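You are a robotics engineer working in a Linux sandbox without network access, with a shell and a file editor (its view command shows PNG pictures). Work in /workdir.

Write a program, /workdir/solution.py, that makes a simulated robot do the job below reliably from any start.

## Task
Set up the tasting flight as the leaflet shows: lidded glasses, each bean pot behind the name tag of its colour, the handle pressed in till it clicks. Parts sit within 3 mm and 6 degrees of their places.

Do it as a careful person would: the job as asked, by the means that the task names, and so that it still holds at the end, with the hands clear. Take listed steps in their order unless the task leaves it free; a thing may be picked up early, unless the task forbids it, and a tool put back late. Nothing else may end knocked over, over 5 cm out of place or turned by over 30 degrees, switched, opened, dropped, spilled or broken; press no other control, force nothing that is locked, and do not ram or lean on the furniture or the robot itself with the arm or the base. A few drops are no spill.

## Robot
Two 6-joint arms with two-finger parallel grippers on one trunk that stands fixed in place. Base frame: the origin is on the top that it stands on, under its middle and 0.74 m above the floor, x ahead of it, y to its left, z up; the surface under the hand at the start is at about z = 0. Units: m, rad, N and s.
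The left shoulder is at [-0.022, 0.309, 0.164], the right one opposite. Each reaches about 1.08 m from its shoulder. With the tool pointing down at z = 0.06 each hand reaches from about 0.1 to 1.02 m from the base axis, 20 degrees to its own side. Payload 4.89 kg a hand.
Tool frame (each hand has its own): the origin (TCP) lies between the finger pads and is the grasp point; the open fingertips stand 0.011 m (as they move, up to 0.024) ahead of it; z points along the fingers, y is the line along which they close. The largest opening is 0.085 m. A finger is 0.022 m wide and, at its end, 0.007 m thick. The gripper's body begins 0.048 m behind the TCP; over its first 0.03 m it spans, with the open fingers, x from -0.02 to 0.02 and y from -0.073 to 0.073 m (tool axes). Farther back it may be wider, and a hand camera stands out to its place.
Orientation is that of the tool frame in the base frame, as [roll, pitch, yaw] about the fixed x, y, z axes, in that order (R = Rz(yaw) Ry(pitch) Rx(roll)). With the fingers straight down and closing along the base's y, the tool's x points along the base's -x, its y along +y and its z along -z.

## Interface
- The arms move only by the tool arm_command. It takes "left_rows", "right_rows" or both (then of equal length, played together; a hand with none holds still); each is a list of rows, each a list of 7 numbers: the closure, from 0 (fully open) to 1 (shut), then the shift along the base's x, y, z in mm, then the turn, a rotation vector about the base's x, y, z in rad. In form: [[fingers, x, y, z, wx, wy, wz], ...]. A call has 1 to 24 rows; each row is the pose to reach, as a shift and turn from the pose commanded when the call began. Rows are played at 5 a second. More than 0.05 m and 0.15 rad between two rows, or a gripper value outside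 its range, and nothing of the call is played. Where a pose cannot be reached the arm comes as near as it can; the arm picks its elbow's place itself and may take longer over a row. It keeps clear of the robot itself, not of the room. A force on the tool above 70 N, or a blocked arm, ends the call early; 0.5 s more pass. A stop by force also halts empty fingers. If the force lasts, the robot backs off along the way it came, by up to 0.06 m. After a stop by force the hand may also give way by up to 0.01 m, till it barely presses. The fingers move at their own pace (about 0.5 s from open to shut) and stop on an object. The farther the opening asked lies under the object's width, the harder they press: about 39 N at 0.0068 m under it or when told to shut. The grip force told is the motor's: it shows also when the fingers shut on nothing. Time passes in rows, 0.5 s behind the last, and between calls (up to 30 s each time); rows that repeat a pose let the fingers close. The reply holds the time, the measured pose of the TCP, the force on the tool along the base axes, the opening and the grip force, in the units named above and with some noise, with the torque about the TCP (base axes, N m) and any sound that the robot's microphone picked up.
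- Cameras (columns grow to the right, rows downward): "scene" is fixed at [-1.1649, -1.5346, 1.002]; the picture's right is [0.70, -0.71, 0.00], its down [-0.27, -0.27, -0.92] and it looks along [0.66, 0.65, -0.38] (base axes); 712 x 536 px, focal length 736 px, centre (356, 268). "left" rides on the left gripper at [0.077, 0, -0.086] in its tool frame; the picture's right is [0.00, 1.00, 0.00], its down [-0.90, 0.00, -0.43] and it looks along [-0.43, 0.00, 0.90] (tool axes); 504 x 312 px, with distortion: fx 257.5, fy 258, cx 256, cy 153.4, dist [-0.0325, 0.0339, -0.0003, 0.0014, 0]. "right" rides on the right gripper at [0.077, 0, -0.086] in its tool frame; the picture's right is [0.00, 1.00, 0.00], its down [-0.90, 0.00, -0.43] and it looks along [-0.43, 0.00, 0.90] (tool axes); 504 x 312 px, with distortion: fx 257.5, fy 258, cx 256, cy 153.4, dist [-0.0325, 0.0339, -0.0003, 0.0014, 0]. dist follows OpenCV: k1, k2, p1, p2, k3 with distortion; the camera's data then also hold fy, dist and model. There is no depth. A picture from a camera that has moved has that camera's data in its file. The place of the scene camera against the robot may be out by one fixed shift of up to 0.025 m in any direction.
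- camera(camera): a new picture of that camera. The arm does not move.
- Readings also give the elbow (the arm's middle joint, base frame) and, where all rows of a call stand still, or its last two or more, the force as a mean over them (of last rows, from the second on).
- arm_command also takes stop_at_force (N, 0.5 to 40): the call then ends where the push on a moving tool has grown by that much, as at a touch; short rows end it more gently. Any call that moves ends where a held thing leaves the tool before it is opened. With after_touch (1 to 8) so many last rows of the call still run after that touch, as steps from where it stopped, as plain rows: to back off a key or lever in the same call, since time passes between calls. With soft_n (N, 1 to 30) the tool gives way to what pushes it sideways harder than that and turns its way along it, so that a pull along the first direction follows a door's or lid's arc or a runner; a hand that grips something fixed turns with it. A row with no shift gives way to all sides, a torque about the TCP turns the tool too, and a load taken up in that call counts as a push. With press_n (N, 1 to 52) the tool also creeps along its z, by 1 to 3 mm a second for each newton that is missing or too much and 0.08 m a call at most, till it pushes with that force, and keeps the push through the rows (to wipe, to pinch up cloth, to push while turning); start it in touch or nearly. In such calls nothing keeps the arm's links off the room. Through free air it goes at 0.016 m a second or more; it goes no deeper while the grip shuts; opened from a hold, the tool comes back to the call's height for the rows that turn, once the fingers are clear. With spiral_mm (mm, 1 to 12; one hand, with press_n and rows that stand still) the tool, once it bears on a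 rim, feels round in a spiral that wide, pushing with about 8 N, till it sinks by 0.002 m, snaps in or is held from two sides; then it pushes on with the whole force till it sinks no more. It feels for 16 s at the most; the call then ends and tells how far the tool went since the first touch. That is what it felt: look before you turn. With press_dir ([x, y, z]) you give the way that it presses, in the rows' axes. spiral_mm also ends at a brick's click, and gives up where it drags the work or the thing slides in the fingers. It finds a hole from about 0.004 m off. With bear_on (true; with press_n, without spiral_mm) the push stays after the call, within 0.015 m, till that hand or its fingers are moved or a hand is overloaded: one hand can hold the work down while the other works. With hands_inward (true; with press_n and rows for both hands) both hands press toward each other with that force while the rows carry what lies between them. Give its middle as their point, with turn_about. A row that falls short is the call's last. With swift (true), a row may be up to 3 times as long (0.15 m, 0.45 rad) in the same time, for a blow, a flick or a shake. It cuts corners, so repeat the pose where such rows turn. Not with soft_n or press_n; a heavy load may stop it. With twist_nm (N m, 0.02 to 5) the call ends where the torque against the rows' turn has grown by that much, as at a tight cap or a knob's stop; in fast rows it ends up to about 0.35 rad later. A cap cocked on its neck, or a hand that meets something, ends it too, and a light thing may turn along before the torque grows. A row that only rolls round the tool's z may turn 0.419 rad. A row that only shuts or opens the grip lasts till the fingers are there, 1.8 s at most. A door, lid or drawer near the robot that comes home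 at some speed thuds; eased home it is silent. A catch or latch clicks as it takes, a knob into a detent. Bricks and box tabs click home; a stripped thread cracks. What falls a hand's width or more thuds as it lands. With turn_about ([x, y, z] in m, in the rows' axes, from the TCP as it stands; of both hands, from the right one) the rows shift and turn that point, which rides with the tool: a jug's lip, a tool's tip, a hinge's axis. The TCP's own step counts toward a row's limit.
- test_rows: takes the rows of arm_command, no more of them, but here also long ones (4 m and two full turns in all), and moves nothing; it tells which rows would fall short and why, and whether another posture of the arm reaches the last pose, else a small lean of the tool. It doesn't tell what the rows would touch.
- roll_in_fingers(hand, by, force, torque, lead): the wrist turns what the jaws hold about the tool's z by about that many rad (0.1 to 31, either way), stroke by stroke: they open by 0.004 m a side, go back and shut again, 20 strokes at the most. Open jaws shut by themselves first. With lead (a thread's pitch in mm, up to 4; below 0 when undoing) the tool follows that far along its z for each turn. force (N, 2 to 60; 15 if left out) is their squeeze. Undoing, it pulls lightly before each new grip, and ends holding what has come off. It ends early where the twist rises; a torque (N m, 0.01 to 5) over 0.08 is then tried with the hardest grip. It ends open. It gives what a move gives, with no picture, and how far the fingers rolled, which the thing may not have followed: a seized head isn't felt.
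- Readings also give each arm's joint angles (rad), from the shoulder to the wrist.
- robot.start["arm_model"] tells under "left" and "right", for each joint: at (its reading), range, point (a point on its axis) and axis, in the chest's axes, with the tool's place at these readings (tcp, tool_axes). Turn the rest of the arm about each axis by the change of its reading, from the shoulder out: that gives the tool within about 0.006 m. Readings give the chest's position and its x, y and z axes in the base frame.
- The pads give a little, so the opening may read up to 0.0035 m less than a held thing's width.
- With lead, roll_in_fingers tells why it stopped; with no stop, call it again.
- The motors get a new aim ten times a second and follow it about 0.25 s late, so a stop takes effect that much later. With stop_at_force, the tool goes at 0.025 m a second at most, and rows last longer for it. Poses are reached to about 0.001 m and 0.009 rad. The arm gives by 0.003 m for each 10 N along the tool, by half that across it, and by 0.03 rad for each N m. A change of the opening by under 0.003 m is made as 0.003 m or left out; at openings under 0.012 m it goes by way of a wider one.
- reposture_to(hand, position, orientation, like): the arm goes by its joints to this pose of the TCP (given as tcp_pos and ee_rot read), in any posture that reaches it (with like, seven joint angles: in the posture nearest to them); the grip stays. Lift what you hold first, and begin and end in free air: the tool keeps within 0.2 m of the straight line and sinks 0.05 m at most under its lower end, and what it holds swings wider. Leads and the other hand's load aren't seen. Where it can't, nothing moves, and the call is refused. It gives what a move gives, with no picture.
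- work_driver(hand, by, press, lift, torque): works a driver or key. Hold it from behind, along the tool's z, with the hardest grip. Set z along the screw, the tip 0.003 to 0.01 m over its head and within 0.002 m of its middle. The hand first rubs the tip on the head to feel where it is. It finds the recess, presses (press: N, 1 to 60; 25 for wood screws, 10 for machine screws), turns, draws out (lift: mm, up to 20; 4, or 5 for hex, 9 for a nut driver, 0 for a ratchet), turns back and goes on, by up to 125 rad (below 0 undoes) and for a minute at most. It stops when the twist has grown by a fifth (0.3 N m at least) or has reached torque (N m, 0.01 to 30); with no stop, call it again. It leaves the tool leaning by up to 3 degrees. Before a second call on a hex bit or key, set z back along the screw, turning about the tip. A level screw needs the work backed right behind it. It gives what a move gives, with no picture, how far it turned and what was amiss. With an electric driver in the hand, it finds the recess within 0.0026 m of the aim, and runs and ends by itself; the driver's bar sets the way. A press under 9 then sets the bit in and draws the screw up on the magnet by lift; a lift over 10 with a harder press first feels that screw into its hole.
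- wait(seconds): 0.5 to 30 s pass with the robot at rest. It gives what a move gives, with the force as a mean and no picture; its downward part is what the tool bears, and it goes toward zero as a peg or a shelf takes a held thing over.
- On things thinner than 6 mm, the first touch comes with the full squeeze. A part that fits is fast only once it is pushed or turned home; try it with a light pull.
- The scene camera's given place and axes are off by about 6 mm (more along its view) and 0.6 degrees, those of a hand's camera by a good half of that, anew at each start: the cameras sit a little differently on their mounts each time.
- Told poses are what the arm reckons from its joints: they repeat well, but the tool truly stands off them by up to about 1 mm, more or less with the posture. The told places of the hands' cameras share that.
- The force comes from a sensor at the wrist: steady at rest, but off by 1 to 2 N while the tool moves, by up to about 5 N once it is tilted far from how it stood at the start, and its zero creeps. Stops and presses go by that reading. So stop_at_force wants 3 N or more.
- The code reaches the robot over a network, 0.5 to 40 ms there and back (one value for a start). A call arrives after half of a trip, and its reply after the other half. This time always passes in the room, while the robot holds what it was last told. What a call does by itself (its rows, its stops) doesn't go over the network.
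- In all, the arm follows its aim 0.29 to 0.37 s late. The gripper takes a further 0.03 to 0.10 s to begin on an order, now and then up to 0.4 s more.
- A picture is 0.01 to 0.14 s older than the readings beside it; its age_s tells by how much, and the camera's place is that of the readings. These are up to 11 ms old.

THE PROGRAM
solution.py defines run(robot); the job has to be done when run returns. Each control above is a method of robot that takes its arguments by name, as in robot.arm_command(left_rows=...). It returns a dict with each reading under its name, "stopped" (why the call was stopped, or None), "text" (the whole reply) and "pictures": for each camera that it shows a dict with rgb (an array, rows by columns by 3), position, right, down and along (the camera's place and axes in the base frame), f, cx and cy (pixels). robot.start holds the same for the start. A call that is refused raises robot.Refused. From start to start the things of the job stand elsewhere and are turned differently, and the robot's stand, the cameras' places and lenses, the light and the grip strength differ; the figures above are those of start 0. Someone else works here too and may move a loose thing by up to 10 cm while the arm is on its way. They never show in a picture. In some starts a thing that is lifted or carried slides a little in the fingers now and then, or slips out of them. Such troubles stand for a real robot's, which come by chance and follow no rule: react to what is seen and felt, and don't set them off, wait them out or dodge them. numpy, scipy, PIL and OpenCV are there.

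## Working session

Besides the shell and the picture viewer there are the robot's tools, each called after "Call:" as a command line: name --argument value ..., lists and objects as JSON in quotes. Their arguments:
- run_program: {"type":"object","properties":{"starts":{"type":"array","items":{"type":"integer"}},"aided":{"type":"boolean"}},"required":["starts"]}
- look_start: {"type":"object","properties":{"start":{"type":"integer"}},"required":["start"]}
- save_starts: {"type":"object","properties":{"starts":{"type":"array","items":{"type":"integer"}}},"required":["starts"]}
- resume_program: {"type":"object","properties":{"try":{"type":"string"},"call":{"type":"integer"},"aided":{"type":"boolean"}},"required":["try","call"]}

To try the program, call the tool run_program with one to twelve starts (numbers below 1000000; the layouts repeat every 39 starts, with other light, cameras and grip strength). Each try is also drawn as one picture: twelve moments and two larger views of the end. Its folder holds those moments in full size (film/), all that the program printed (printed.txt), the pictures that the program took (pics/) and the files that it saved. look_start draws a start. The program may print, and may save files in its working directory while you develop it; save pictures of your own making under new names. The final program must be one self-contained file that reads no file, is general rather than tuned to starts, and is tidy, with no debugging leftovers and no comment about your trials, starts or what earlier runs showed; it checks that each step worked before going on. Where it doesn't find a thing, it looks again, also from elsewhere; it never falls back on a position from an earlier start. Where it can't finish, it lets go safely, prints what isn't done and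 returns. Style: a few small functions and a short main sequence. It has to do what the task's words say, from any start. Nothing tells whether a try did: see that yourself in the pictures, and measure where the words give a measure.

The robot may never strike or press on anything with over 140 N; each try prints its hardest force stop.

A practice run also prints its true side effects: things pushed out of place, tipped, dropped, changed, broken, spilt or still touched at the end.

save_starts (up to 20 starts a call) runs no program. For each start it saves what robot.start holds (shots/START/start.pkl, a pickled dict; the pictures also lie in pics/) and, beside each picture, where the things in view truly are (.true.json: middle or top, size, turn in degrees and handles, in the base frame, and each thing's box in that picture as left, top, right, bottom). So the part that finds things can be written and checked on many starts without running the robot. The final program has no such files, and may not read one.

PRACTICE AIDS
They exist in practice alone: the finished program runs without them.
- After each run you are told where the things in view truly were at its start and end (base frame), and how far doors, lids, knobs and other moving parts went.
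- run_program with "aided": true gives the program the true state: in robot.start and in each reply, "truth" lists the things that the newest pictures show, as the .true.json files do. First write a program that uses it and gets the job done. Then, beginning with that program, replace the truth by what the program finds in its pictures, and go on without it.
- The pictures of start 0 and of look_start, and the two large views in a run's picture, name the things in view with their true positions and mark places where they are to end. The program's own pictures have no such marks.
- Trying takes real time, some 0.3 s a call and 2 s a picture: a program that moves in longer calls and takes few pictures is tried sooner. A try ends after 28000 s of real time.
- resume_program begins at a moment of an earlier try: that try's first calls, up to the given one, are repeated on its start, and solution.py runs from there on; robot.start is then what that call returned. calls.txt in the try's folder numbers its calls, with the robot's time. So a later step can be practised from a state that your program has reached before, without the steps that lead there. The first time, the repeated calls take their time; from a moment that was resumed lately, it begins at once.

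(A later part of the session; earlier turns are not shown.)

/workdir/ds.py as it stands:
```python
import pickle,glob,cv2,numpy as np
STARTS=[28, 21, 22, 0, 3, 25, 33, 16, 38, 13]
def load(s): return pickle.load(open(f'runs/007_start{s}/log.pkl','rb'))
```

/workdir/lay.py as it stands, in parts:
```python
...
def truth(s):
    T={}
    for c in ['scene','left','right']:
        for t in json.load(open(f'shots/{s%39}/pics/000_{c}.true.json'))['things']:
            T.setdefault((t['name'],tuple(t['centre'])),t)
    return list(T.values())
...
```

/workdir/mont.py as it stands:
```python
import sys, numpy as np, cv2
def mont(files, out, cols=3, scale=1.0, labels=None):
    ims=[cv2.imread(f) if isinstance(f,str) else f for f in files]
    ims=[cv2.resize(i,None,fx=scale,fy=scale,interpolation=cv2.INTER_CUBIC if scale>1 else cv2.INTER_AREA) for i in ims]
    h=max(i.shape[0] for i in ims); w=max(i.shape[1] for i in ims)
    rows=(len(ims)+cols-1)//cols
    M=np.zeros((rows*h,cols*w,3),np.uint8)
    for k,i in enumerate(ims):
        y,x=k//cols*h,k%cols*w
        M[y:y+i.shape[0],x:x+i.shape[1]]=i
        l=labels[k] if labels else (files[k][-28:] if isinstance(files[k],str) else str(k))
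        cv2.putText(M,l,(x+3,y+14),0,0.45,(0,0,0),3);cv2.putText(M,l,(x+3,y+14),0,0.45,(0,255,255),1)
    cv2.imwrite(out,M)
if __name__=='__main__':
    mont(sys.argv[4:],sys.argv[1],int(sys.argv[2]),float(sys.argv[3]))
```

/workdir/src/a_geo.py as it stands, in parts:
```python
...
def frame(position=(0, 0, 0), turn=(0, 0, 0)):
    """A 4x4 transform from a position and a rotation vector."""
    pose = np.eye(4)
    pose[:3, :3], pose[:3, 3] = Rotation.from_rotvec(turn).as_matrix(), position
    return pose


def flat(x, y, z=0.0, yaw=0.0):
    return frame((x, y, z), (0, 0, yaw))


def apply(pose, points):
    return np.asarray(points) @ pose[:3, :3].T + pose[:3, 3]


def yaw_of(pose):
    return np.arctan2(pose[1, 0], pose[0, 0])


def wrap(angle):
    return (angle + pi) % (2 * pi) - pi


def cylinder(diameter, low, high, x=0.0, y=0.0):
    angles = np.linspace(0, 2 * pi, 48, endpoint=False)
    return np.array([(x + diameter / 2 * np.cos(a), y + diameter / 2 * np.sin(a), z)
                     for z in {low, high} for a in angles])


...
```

View /workdir/v/a.png

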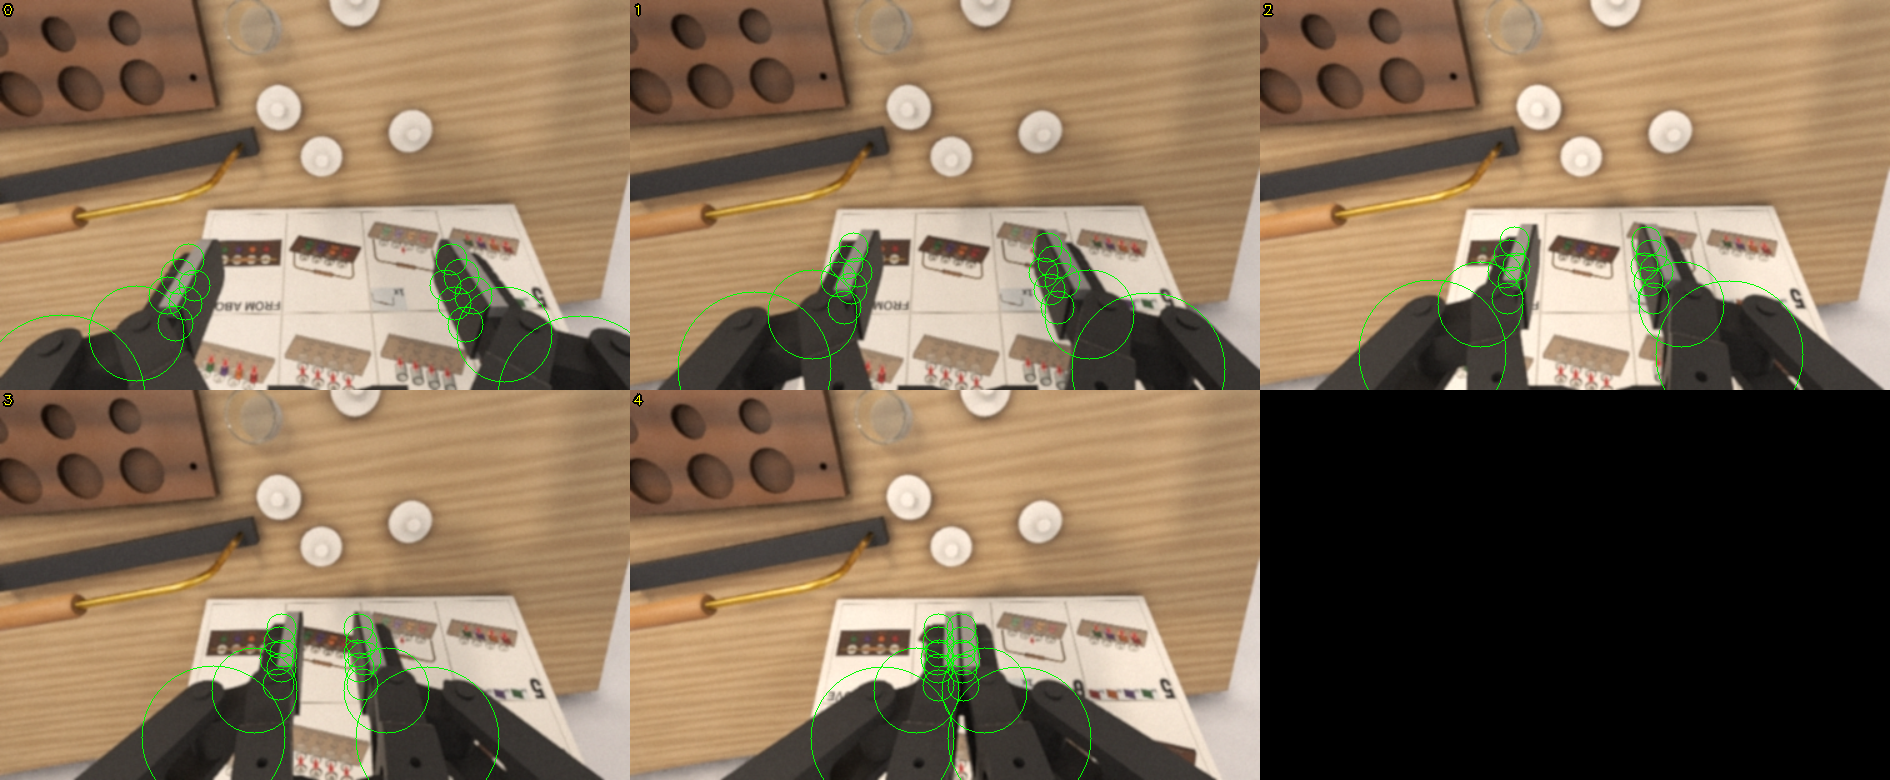

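View /workdir/v/b.png

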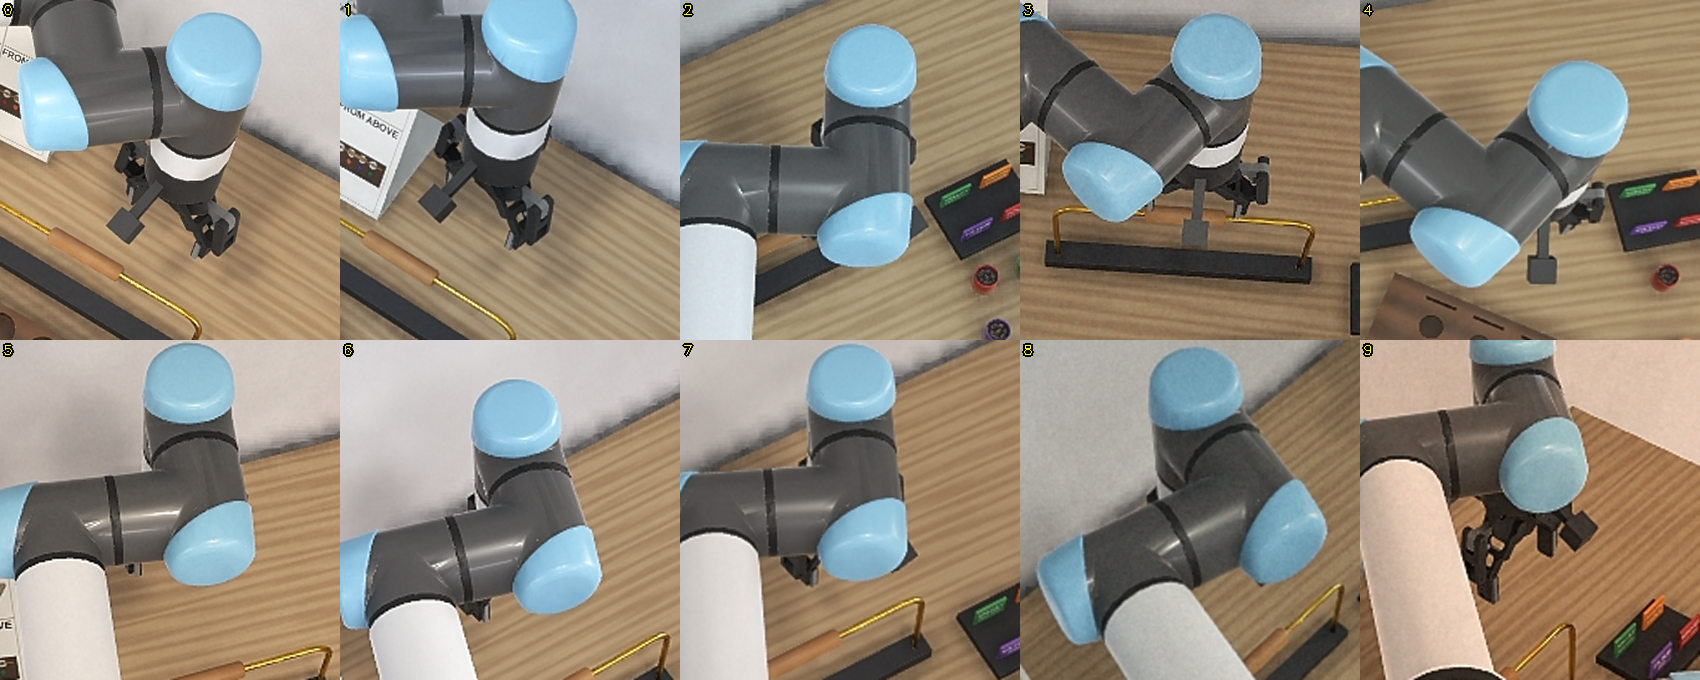

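```bash
cd /workdir; cat > src/b_parts.py <<'E'


# ---------------------------------------------------------------- the kit (m; origins at the foot's middle)

COLOURS = ("red", "orange", "purple", "green")  # the leaflet's order, left to right from the board's front
COLUMNS = (-0.105, -0.035, 0.035, 0.105)
BOARD_TOP, LEG = 0.022, 0.163

# How a surface differs from the table's wood: RGB weights, and how strictly the hue has to agree.
TINTS = {"dark": ((-0.6, -0.6, -0.6), 0), "clear": ((-0.71, 0, 0.71), 0), "white": ((-0.63, -0.13, 0.76), 1),
         "brass": ((0.6, 0.17, -0.77), 0), "red": ((0.81, -0.5, -0.31), 1.5), "orange": ((0.7, 0.02, -0.72), 1.5),
         "purple": ((-0.32, -0.49, 0.81), 2), "green": ((-0.75, 0.66, 0.09), 1)}


@dataclass(eq=False)
class Kind:
    name: str
    pieces: list  # convex point sets whose outlines show in a picture
    size: tuple  # length, width and height
    contrast: tuple  # least and most tint that it shows
    seen_at: float  # the height at which it is looked for from above
    turns: int = 1  # how many headings the search tells apart


RECESSES = ([cylinder(0.0488, BOARD_TOP, BOARD_TOP, x, 0.036) for x in COLUMNS]
            + [cylinder(0.0327, BOARD_TOP, BOARD_TOP, x, -0.018) for x in COLUMNS]
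            + [box(0.0448, 0.0048, BOARD_TOP, BOARD_TOP, x, -0.054) for x in COLUMNS]
            + [cylinder(0.0084, BOARD_TOP, BOARD_TOP, x, 0.036) for x in (-LEG, LEG)])
BOARD = Kind("board", RECESSES + [box(0.36, 0.14, 0, BOARD_TOP)], (0.36, 0.14, BOARD_TOP), (0.2, 2), BOARD_TOP, 90)
GLASS = Kind("glass", [cylinder(0.048, 0, 0.06)], (0.048, 0.048, 0.06), (0.04, 0.25), 0.005)
LID = Kind("lid", [cylinder(0.051, 0.0065, 0.0105)], (0.051, 0.051, 0.027), (0.15, 2), 0.01)
POT = Kind("pot", [cylinder(0.032, 0, 0.032)], (0.032, 0.032, 0.032), (0.06, 2), 0.02)
TAG = Kind("tag", [box(0.044, 0.004, 0.011, 0.04)], (0.044, 0.004, 0.04), (0.08, 2), 0.033, 24)
HANDLE = Kind("handle", [rod(0.022, -0.045, 0.045, 0.151), rod(0.008, -0.14, -0.045, 0.151), rod(0.008, 0.045, 0.14, 0.151),
                         cylinder(0.008, 0.02, 0.13, -LEG), cylinder(0.008, 0.02, 0.13, LEG)],
              (0.335, 0.022, 0.162), (0.08, 2), 0.155, 120)


@dataclass(eq=False)
class Part:
    kind: Kind
    tint: str
    pose: np.ndarray = None
E
cat > src/c_body.py <<'E'


# ---------------------------------------------------------------- the robot's body
# A stance is [x, y, z, yaw, tilt] of the TCP: fingers down, tilted about the line along which they close.

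SIDES = {"left": 1, "right": -1}
WRIST, OFFSET, SHOULDER_Z, UPPER_ARM, FOREARM = 0.2421, 0.134, 0.164, 0.425, 0.392


def tool_axes(stances):
    """The tool's x, y and z axes for each stance."""
    yaw, tilt = np.asarray(stances, float)[..., 3:4], np.asarray(stances, float)[..., 4:5]
    ahead = np.concatenate([np.cos(yaw), np.sin(yaw), 0 * yaw], -1)
    up = np.array([0, 0, 1.0])
    return np.cos(tilt) * ahead + np.sin(tilt) * up, np.cross(ahead, up), np.sin(tilt) * ahead - np.cos(tilt) * up


def tool_frame(stance):
    pose = frame(stance[:3])
    pose[:3, :3] = np.column_stack(tool_axes(stance))
    return pose


def base_of(side):
    return np.array([0.06, 0.42 * side, SHOULDER_Z])


def to_polar(side, stances):
    """Stances as the wrist's radius, the arm's heading, height, the hand's twist and tilt."""
    stances = np.asarray(stances, float)
    x, y, _ = (stances[..., :3] - WRIST * tool_axes(stances)[2] - base_of(side)).T
    radius = np.maximum(np.hypot(x, y), OFFSET)
    heading = np.arctan2(y, x) + side * np.arcsin(OFFSET / radius)
    return np.stack([radius, heading, stances[..., 2], wrap(stances[..., 3] - pi - heading), stances[..., 4]], -1)


def from_polar(side, polar):
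    radius, heading, z, twist, tilt = np.asarray(polar, float).T
    bearing, yaw = heading - side * np.arcsin(OFFSET / radius), heading + twist + pi
    x = base_of(side)[0] + radius * np.cos(bearing) + WRIST * np.sin(tilt) * np.cos(yaw)
    y = base_of(side)[1] + radius * np.sin(bearing) + WRIST * np.sin(tilt) * np.sin(yaw)
    return np.stack([x, y, z, yaw, tilt], -1)


def fingertip(width):
    """How far the fingertips stand ahead of the TCP at an opening."""
    return np.sqrt(0.057 ** 2 - (width / 2 - 0.006) ** 2) - 0.0325


def hand_balls(width):
    """Balls [x, y, z, radius] that fill the hand, in the tool frame; the last two are the camera."""
    half, tip = width / 2, fingertip(width)
    finger = [(x, half + 0.004, tip - back, 0.0055) for x in (-0.006, 0.006) for back in (0.0045, 0.013, 0.022)]
    finger += [(0, half + 0.011, tip - 0.032, 0.014), (0, half + 0.02, tip - 0.05, 0.02),
               (0, half / 2 + 0.036, -0.066, 0.021)]
    return np.array(finger + [(x, -y, z, r) for x, y, z, r in finger]
                    + [(0, 0, -back, 0.045) for back in (0.1, 0.14, 0.19, 0.24, 0.28)]
                    + [(0.052, 0, -0.11, 0.015), (0.082, 0, -0.098, 0.023)])


def arm_balls(side, stances):
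    """Balls along the upper arm, and along the forearm and wrist, for each stance."""
    stances = np.atleast_2d(stances)
    heading, along = to_polar(side, stances)[:, 1:2], tool_axes(stances)[2]
    ahead = np.hstack([np.cos(heading), np.sin(heading), 0 * heading])
    inward = side * np.cross(ahead, [0, 0, 1])
    link = side * np.cross(inward, along)
    wrist = stances[:, :3] - WRIST * along
    knee = wrist - 0.1 * link / np.linalg.norm(link, axis=1, keepdims=True)
    shoulder = base_of(side) + OFFSET * inward
    out, up = np.sum((knee - shoulder) * ahead, 1, keepdims=True), knee[:, 2:] - SHOULDER_Z
    span = np.hypot(out, up)
    lift = np.arctan2(up, out) + np.arccos(np.clip((UPPER_ARM ** 2 + span ** 2 - FOREARM ** 2) / (2 * UPPER_ARM * span), -1, 1))
    elbow = shoulder + UPPER_ARM * (np.cos(lift) * ahead + np.sin(lift) * [0, 0, 1])

    def chain(start, end, count, radius):
        centres = np.linspace(start, end, count, axis=1)
        return np.concatenate([centres, np.full((len(stances), count, 1), radius)], 2)

    upper = np.hstack([chain(shoulder, shoulder + 0.02 * inward, 2, 0.065), chain(shoulder, elbow, 9, 0.06)])
    fore = np.hstack([chain(elbow - 0.127 * inward, knee - 0.127 * inward, 7, 0.055),
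                      chain(knee - 0.127 * inward, knee, 3, 0.05)])
    return upper, fore, span[:, 0]


def placed_balls(balls, stances):
    """Balls of the tool frame, carried to each stance."""
    stances = np.atleast_2d(stances)
    centres = stances[:, None, :3] + balls[:, :3] @ np.stack(tool_axes(stances), 1)
    return np.concatenate([centres, np.broadcast_to(balls[:, 3:], centres.shape[:2] + (1,))], 2)


TRUNK = np.array([(0.06, 0.42 * side, z, 0.075) for side in (1, -1) for z in (0.02, 0.07, 0.12, 0.17)]
                 + [(0, 0, 0.02, 0.052)] + [(x, 0, 0.075, 0.034) for x in (-0.08, -0.04, 0, 0.045)]
                 + [(-0.2 * t, 0, 0.1 + 0.7 * t, 0.025) for t in np.linspace(0, 1, 20)])
E
cat > src/d_see.py <<'E'


# ---------------------------------------------------------------- seeing

CELL = 0.0025
GRID = np.stack(np.meshgrid(np.arange(-0.15, 0.9, CELL), np.arange(-0.75, 0.75, CELL)), -1)


class View:
    """One picture of a hand camera, less what the robot itself covers."""

    def __init__(self, eye, picture, balls):
        self.eye = eye
        self.told = np.eye(4)
        self.told[:3] = np.column_stack([picture[key] for key in ("right", "down", "along", "position")])
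        self.focal = np.array([picture["f"], picture.get("fy", picture["f"])])
        self.centre = np.array([picture["cx"], picture["cy"]])
        self.dist = picture.get("dist", np.zeros(5))
        self.rgb = cv2.GaussianBlur(picture["rgb"].astype(np.float32), (0, 0), 0.7)
        height, width = self.rgb.shape[:2]
        rays = np.dstack([*((np.dstack(np.meshgrid(np.arange(1, width, 3), np.arange(1, height, 3))) - self.centre)
                            / self.focal).transpose(2, 0, 1), np.ones((len(range(1, height, 3)), len(range(1, width, 3))))])
        centres = apply(self.inverse(), balls[:, :3])
        depth = rays / np.linalg.norm(rays, axis=2, keepdims=True) @ centres.T
        covered = (depth > 0) & (np.sum(centres ** 2, 1) - depth ** 2 < (balls[:, 3] + 0.004) ** 2)
        self.free = cv2.resize(np.float32(~covered.any(2)), (width, height))

    def inverse(self):
        return np.linalg.inv(self.told @ self.eye.mount)

    def pixels(self, points):
        """Where points given in the camera's frame fall in the picture."""
        depth = np.maximum(points[..., 2], 1e-3)
        x, y = points[..., 0] / depth, points[..., 1] / depth
        k1, k2, p1, p2, k3 = self.dist
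        square = np.minimum(x * x + y * y, 2)
        gain = 1 + square * (k1 + square * (k2 + square * k3)) + 2 * (p1 * y + p2 * x).clip(-0.1, 0.1)
        return np.stack([x * gain + p2 * square, y * gain + p1 * square], -1) * self.focal + self.centre

    def layer(self, tint):
        """How strongly each pixel shows a tint; the table's wood gives zero."""
        weights, strictness = TINTS[tint]
        change = self.rgb / self.eye.wood - 1
        return np.float32(change @ weights - strictness * np.abs(change @ np.cross(weights, [0.577] * 3)))


def sample(image, pixels):
    return cv2.remap(image, np.float32(pixels), None, cv2.INTER_LINEAR)


def outline(view, pieces, to_camera):
    """Points of the pieces that lie on their visible outlines, with the outward normals in the picture."""
    points, normals = [], []
    for piece in pieces:
        corners = view.pixels(apply(to_camera, piece)).clip(-2000, 2500)
        ring = cv2.convexHull(np.float32(corners), returnPoints=False)[:, 0]
        ring = np.append(ring, ring[0])
        sides = np.diff(corners[ring], axis=0)
        run = np.append(0, np.cumsum(np.linalg.norm(sides, axis=1) + 1e-9))
        marks = np.arange(0, run[-1], 2.5)
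        points.append(np.column_stack([np.interp(marks, run, column) for column in piece[ring].T]))
        normals.append((sides / np.diff(run)[:, None])[np.searchsorted(run, marks, "right") - 1, ::-1] * (1, -1))
    points, normals = np.vstack(points), np.vstack(normals)
    shown = sample(view.free, view.pixels(apply(to_camera, points))[None])[0] > 0.99
    return points[shown], normals[shown], shown.mean()


def find_edges(view, layer, pieces, to_camera, reach, least):
    """For each outline point, the nearby place where the tint falls off outward, and how well that shows."""
    points, normals, shown = outline(view, pieces, to_camera)
    if shown < 0.1:
        return None
    start, steps = view.pixels(apply(to_camera, points)), np.arange(-reach - 1.5, reach + 1.6, 0.5)
    profile = sample(layer, start[:, None] + steps[:, None] * normals[:, None])
    fall, steps = profile[:, :-4] - profile[:, 4:], steps[2:-2]
    best = 1 + np.argmax((np.minimum(fall, 3 * least + 0.1 * fall) * (1 - 0.5 * (steps / reach) ** 2))[:, 1:-1], 1)
    before, peak, after = (fall[np.arange(len(best)), best + k] for k in (-1, 0, 1))
    shift = steps[best] + 0.25 * ((before - after) / np.minimum(before - 2 * peak + after, -1e-6)).clip(-2, 2)
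    return points, normals, start + shift[:, None] * normals, (peak / least * 2).clip(0, 1), shown, profile[:, 0]


def adjust(views, part, place, priors, reaches):
    """Fits place(values, view), the part's pose in the camera's frame, to the edges. Gives values and a score."""
    values, layers = np.zeros(len(priors)), [view.layer(part.tint) for view in views]
    least, most = part.kind.contrast
    for reach in reaches:
        found = [(view, find_edges(view, layer, part.kind.pieces, place(values, view), reach, least))
                 for view, layer in zip(views, layers)]
        found = [(view, *edges) for view, edges in found if edges]
        if not found:
            return values, 0.0
        weights = np.concatenate([edges[4] for edges in found])

        def misses(values):
            return np.concatenate([np.sum((view.pixels(apply(place(values, view), points)) - aims) * normals, 1)
                                   for view, points, normals, aims, *_ in found])

        miss = misses(values)
        slopes = np.column_stack([(misses(values + 1e-6 * unit) - miss) / 1e-6 for unit in np.eye(len(values))])
        step, stiffness = np.zeros(len(values)), np.diag(np.asarray(priors, float) ** -2.0)
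        for scale in (reach, reach / 2, reach / 4, reach / 4):
            pull = slopes.T * weights ** 2 / (1 + ((miss + slopes @ step) / scale) ** 2) ** 2
            step = -np.linalg.solve(pull @ slopes + stiffness, pull @ miss + stiffness @ values)
        values = values + step
    level = np.median(np.concatenate([edges[6] for edges in found]))
    score = np.mean(weights * np.exp(-(miss + slopes @ step) ** 2 / 2))
    return values, score * min(1, sum(edges[5] for edges in found) / 0.6) * (least / 2 < level < most)


def locate(views, part, guess, reaches=(9, 6, 4, 3, 2)):
    """Slides and turns a part on its level till it fits the views. Gives its pose and a score."""
    def moved(values):
        pose = flat(0, 0, 0, values[2]) @ guess
        pose[:3, 3] = guess[:3, 3] + (*values[:2], 0)
        return pose

    inverses = {view: view.inverse() for view in views}
    values, score = adjust(views, part, lambda values, view: inverses[view] @ moved(values),
                           (0.02, 0.02, 0.5 if part.kind.turns > 1 else 1e-4), reaches)
    return moved(values), score


def guesses(views, part, z, count):
    """The likeliest poses of a part, from matching its footprint with the views seen from above."""
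    kind = part.kind
    plane = np.dstack([GRID, np.full(GRID.shape[:2], kind.seen_at)])
    total, seen = 0, 1e-3
    for view in views:
        pixels = view.pixels(apply(view.inverse(), plane))
        free = sample(view.free, pixels)
        total, seen = total + free * sample(view.layer(part.tint).clip(-kind.contrast[0], 4 * kind.contrast[0]), pixels), seen + free
    half = int(kind.size[0] * 0.6 / CELL) + 8
    yaws, answers = np.arange(kind.turns) * 2 * pi / kind.turns, []
    for yaw in yaws:
        footprint = np.zeros((2 * half + 1,) * 2, np.float32)
        for piece in kind.pieces:
            hull = cv2.convexHull(np.int32(16 * (apply(flat(0, 0, 0, yaw), piece)[:, :2] / CELL + half)))
            footprint += cv2.fillConvexPoly(np.zeros_like(footprint), hull, 1, shift=4)
        kernel = cv2.GaussianBlur(footprint, (0, 0), 1) - cv2.GaussianBlur(footprint, (0, 0), 4)
        answers.append(cv2.filter2D(np.float32(total / seen), -1, kernel) / np.sum(kernel * footprint))
    best, turn = np.max(answers, 0), np.argmax(answers, 0)
    peaks = np.argwhere((best == cv2.dilate(best, np.ones((11, 11)))) & (best > kind.contrast[0] / 3))
    return [flat(*GRID[i, j], z, yaws[turn[i, j]]) for i, j in sorted(peaks, key=lambda at: -best[tuple(at)])[:count]]


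def calibrate(views, board):
    """Finds how one camera sits on its hand, and with it the board, from views with the hand turned."""
    eye = views[0].eye
    inverses = {view: view.inverse() for view in views}
    values, score = adjust(views, board, lambda values, view: frame(values[3:6], values[6:]) @ inverses[view]
                           @ board.pose @ flat(*values[:2], 0, values[2]),
                           [0.02, 0.02, 0.1] + [0.005] * 3 + [0.01] * 3, (12, 9, 6, 4, 3, 2, 2))
    eye.mount = eye.mount @ np.linalg.inv(frame(values[3:6], values[6:]))
    board.pose = board.pose @ flat(*values[:2], 0, values[2])
    return score
E
cat > dv.py <<'E'
import glob,pickle,time
for f in sorted(glob.glob('src/[a-d]_*.py')): exec(open(f).read())
from mont import mont
from lay import truth
import ds
np.set_printoptions(suppress=True,precision=4,linewidth=200)
class Eye:
    def __init__(s): s.mount=np.eye(4); s.wood=None
def stance_of(last,h):
    R=Rotation.from_euler('xyz',last[h+'_ee_rot']).as_matrix()
    return np.array([*last[h+'_tcp_pos'],np.arctan2(R[0,1],-R[1,1]),np.arcsin(R[2,0])])
def mkviews(L):
    eyes={h:Eye() for h in SIDES}; V=[]
    for l in L:
        h=l['hand']; B=[TRUNK]
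        for g,s in SIDES.items():
            q=stance_of(l['last'],g); u,f,_=arm_balls(s,q); B+=[u[0],f[0],placed_balls(hand_balls(l['last'][g+'_grip_width'])[:-7 if g==h else None],q)[0]]
        v=View(eyes[h],l['pic'],np.vstack(B)); v.tag=l['tag']; v.hand=h; v.raw=l['pic']['rgb']; V.append(v)
    for h,e in eyes.items():
        if any(v.hand==h for v in V): e.wood=np.median(np.vstack([v.rgb[v.free>.99] for v in V if v.hand==h and v.tag!='cal']),0)
    return V,eyes
def draw(v,parts,k=1.0,mask=True,crop=None):
    im=v.raw[...,::-1].astype(np.float32)
    if mask: im=im*(0.6+0.4*v.free[...,None])+(1-v.free[...,None])*[60,0,0]
    im=cv2.resize(im.clip(0,255).astype(np.uint8),None,fx=k,fy=k,interpolation=cv2.INTER_CUBIC)
    for p in parts:
        T=v.inverse()@p.pose; P,N,s=outline(v,p.kind.pieces,T)
        for u,w in v.pixels(apply(T,P)): cv2.circle(im,(int(((u+.5)*k-.5)*16),int(((w+.5)*k-.5)*16)),6,(0,255,0),-1,cv2.LINE_AA,4)
    if crop is not None:
        u,w=(v.pixels(apply(v.inverse(),crop[0]))*k).astype(int); r=crop[1]
        im=cv2.copyMakeBorder(im,r,r,r,r,0); u=np.clip(u,0,im.shape[1]-2*r); w=np.clip(w,0,im.shape[0]-2*r); im=im[w:w+2*r,u:u+2*r]
    return im
E
cat > t3.py <<'E'
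from dv import *
for s in ds.STARTS:
    t0=time.time()
    V,eyes=mkviews(ds.load(s)); T=truth(s); tb=[t for t in T if 'board' in t['name']][0]
    b=Part(BOARD,'dark'); sv=[v for v in V if v.tag!='cal']
    G=guesses(sv,b,0,3); R=[locate(sv,b,g) for g in G]
    print(s,tb['centre'][:2],tb['yaw'],[(p[:2,3].round(3).tolist(),round(np.degrees(yaw_of(p))),round(float(sc),2)) for p,sc in R],round(time.time()-t0,1))
    b0=max(R,key=lambda r:r[1])[0]
    for h in SIDES:
        for sel in (lambda v:True,lambda v:v.tag=='cal'):
            eyes[h].mount=np.eye(4); b.pose=b0; sc=calibrate([v for v in V if v.hand==h and sel(v)],b); m=eyes[h].mount
            print('   ',h[0],round(sc,2),((b.pose[:2,3]-tb['centre'][:2])*1000).round(1),round(np.degrees(yaw_of(b.pose)),2),(m[:3,3]*1000).round(1),(Rotation.from_matrix(m[:3,:3]).as_rotvec()*1000).round(1))
    if s==16: mont([draw(v,[b]) for v in V],'v/a.png',4,.95)
E
python3 t3.py
```

```text
28 [0.294, -0.033] -77.0 [([0.292, -0.035], -77, 0.58), ([0.307, -0.103], -77, 0.44), ([0.277, 0.034], -77, 0.42)] 1.5
    l 0.87 [ 1.3 -0.5] -77.17 [3.  1.9 1.1] [-1.  -1.9 -7.4]
    l 0.88 [ 1.3 -0.6] -77.47 [3.  1.4 1. ] [-2.5 -2.9 -2.5]
    r 0.85 [0.4 0.1] -77.21 [1.7 2.4 6.7] [ 1.1 -4.5  4. ]
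    r 0.87 [0.4 0.1] -76.9 [0.9 2.6 6.7] [ 2.  -0.9 -0.7]
21 [0.323, 0.025] -86.0 [([0.321, 0.025], -87, 0.46), ([0.319, 0.095], -86, 0.42), ([0.428, 0.033], -85, 0.28)] 1.3
    l 0.85 [-0.4  0.4] -85.72 [ 0.8 -0.8 -1.4] [ 2.  -1.7 -1.9]
    l 0.86 [-0.4  0.4] -85.84 [ 1.  -0.7 -1.5] [ 2.1 -2.9 -0.1]
    r 0.86 [-0.8  0.5] -85.73 [ 0.8  2.3 -2.1] [-8.8 -0.5 -0. ]
    r 0.87 [-0.8  0.5] -85.76 [ 0.7  2.7 -2.2] [-7.5 -0.6  0.4]
22 [0.17, 0.011] -83.0 [([0.17, 0.007], -83, 0.47), ([0.203, 0.012], -85, 0.29), ([0.179, -0.063], -83, 0.35)] 1.3
    l 0.84 [ 0.1 -0.4] -82.69 [ 3.7  0.2 -2.7] [-0.8  2.4  0.3]
    l 0.85 [ 0.1 -0.3] -82.68 [ 4.5  0.6 -2.8] [ 0.8 -0.2 -0.5]
    r 0.84 [ 0.1 -0.6] -82.78 [0.6 3.7 4.7] [ 2.9 -1.4  4.6]
    r 0.86 [ 0.1 -0.6] -82.53 [0.5 3.7 4.7] [ 3.  -0.1  0.7]
0 [0.265, -0.008] -85.0 [([0.265, -0.004], -85, 0.58), ([0.259, 0.065], -85, 0.45), ([0.271, -0.073], -85, 0.44)] 1.3
    l 0.83 [0.  0.5] -84.89 [-3.4  1.9 -7. ] [2.2 2.9 1.9]
    l 0.85 [-0.   0.5] -84.93 [-3.2  1.5 -7. ] [0.7 2.2 2.2]
    r 0.85 [-0.1  0.1] -84.86 [-3.  -0.5 -6.4] [-6.6 -3.6 -1.1]
    r 0.86 [-0.   0.1] -84.88 [-3.1 -0.1 -6.4] [-5.1 -3.6 -0.8]
3 [0.206, -0.171] -8.0 [([0.205, -0.172], -8, 0.6), ([0.274, -0.182], -8, 0.45), ([0.135, -0.163], -8, 0.54)] 1.3
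    l 0.92 [-1.   1.1] -8.15 [2.8 0.4 2. ] [-4.4 -4.5  6.4]
    l 0.93 [-1.   1.1] -7.64 [2.7 0.8 2. ] [-3.1 -2.8 -2.3]
    r 0.9 [-0.3  0.5] -8.08 [ 0.9  0.2 -5.2] [-4.  -0.8  3.9]
    r 0.91 [-0.3  0.6] -7.76 [ 0.8  0.5 -5.2] [-3.2  0.6 -1.6]
25 [0.184, 0.199] 10.0 [([0.186, 0.198], 10, 0.53), ([0.118, 0.186], 10, 0.51), ([0.255, 0.21], 10, 0.4)] 1.2
    l 0.92 [0.  0.6] 10.12 [ 5.9 -0.7 -4.7] [ 4.1 -1.6 -2.1]
    l 0.93 [0.  0.6] 10.13 [ 5.5 -0.8 -4.7] [ 3.7 -0.2 -1.9]
    r 0.9 [0.  0.5] 10.08 [-0.2  1.4 -4.2] [ 2.4 -2.  -1.2]
    r 0.91 [0.  0.5] 10.07 [-0.7  1.3 -4.3] [ 2.  -0.4 -0.6]
33 [0.222, -0.203] 171.0 [([0.225, -0.209], 171, 0.6), ([0.436, -0.209], -93, 0.27), ([0.434, -0.339], -88, 0.27)] 1.4
    l 0.92 [-1.   0.1] 171.01 [-1.5 -3.7  2.5] [-2.6 -1.2 -4.4]
    l 0.93 [-1.   0.1] 170.78 [-0.5 -4.1  2.4] [-3.9 -5.2 -1.6]
    r 0.89 [ 0.2 -0.3] 170.89 [ 3.1 -1.6  2. ] [5.2 6.5 1.4]
    r 0.9 [ 0.2 -0.3] 170.83 [ 3.5 -1.8  2.1] [4.5 4.9 1.8]
16 [0.315, 0.138] -95.0 [([0.314, 0.141], -95, 0.53), ([0.32, 0.21], -95, 0.44), ([0.308, 0.071], -95, 0.44)] 1.2
    l 0.86 [ 0.3 -0.5] -94.6 [0.3 0.1 5.7] [  3.1 -12.   -6.5]
    l 0.87 [ 0.3 -0.4] -94.68 [0.1 0.1 5.7] [  3.1 -11.6  -5.1]
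    r 0.85 [-0.1 -0.4] -94.64 [-0.3  3.4  0.8] [ 0.5 -3.3 -2. ]
    r 0.85 [-0.1 -0.5] -94.71 [-0.8  2.8  0.7] [-1.5 -1.9 -0.3]
38 [0.237, 0.14] -121.0 [([0.231, 0.138], -121, 0.52), ([0.362, 0.085], -120, 0.29), ([0.423, -0.48], 59, 0.31)] 1.3
    l 0.86 [-0.4  0.3] -120.98 [1.  2.7 8.2] [-4.3  2.9 -1.5]
    l 0.88 [-0.4  0.3] -121.21 [2.  3.2 8.1] [-2.6 -1.   1.4]
    r 0.83 [ 0.1 -0. ] -121.05 [1.  2.4 1.2] [-5.3  2.2  5. ]
    r 0.85 [ 0.1 -0. ] -120.81 [1.  2.1 1.3] [-6.1  2.9  0.8]
13 [0.261, -0.106] 68.0 [([0.261, -0.105], 68, 0.45), ([0.285, -0.044], 68, 0.32), ([0.883, 0.353], 69, 0.0)] 1.2
    l 0.86 [0.1 0.8] 67.9 [-0.7  5.6  4.7] [ 2.3  6.8 -0.9]
    l 0.88 [0.1 0.8] 67.68 [-0.6  5.7  4.7] [2.5 5.7 2.8]
    r 0.88 [0.2 0.2] 67.9 [-2.9  2.  -6.1] [2.2 2.5 2.7]
    r 0.9 [0.2 0.2] 67.93 [-2.8  1.7 -6.1] [1.2 2.3 2.1]
```

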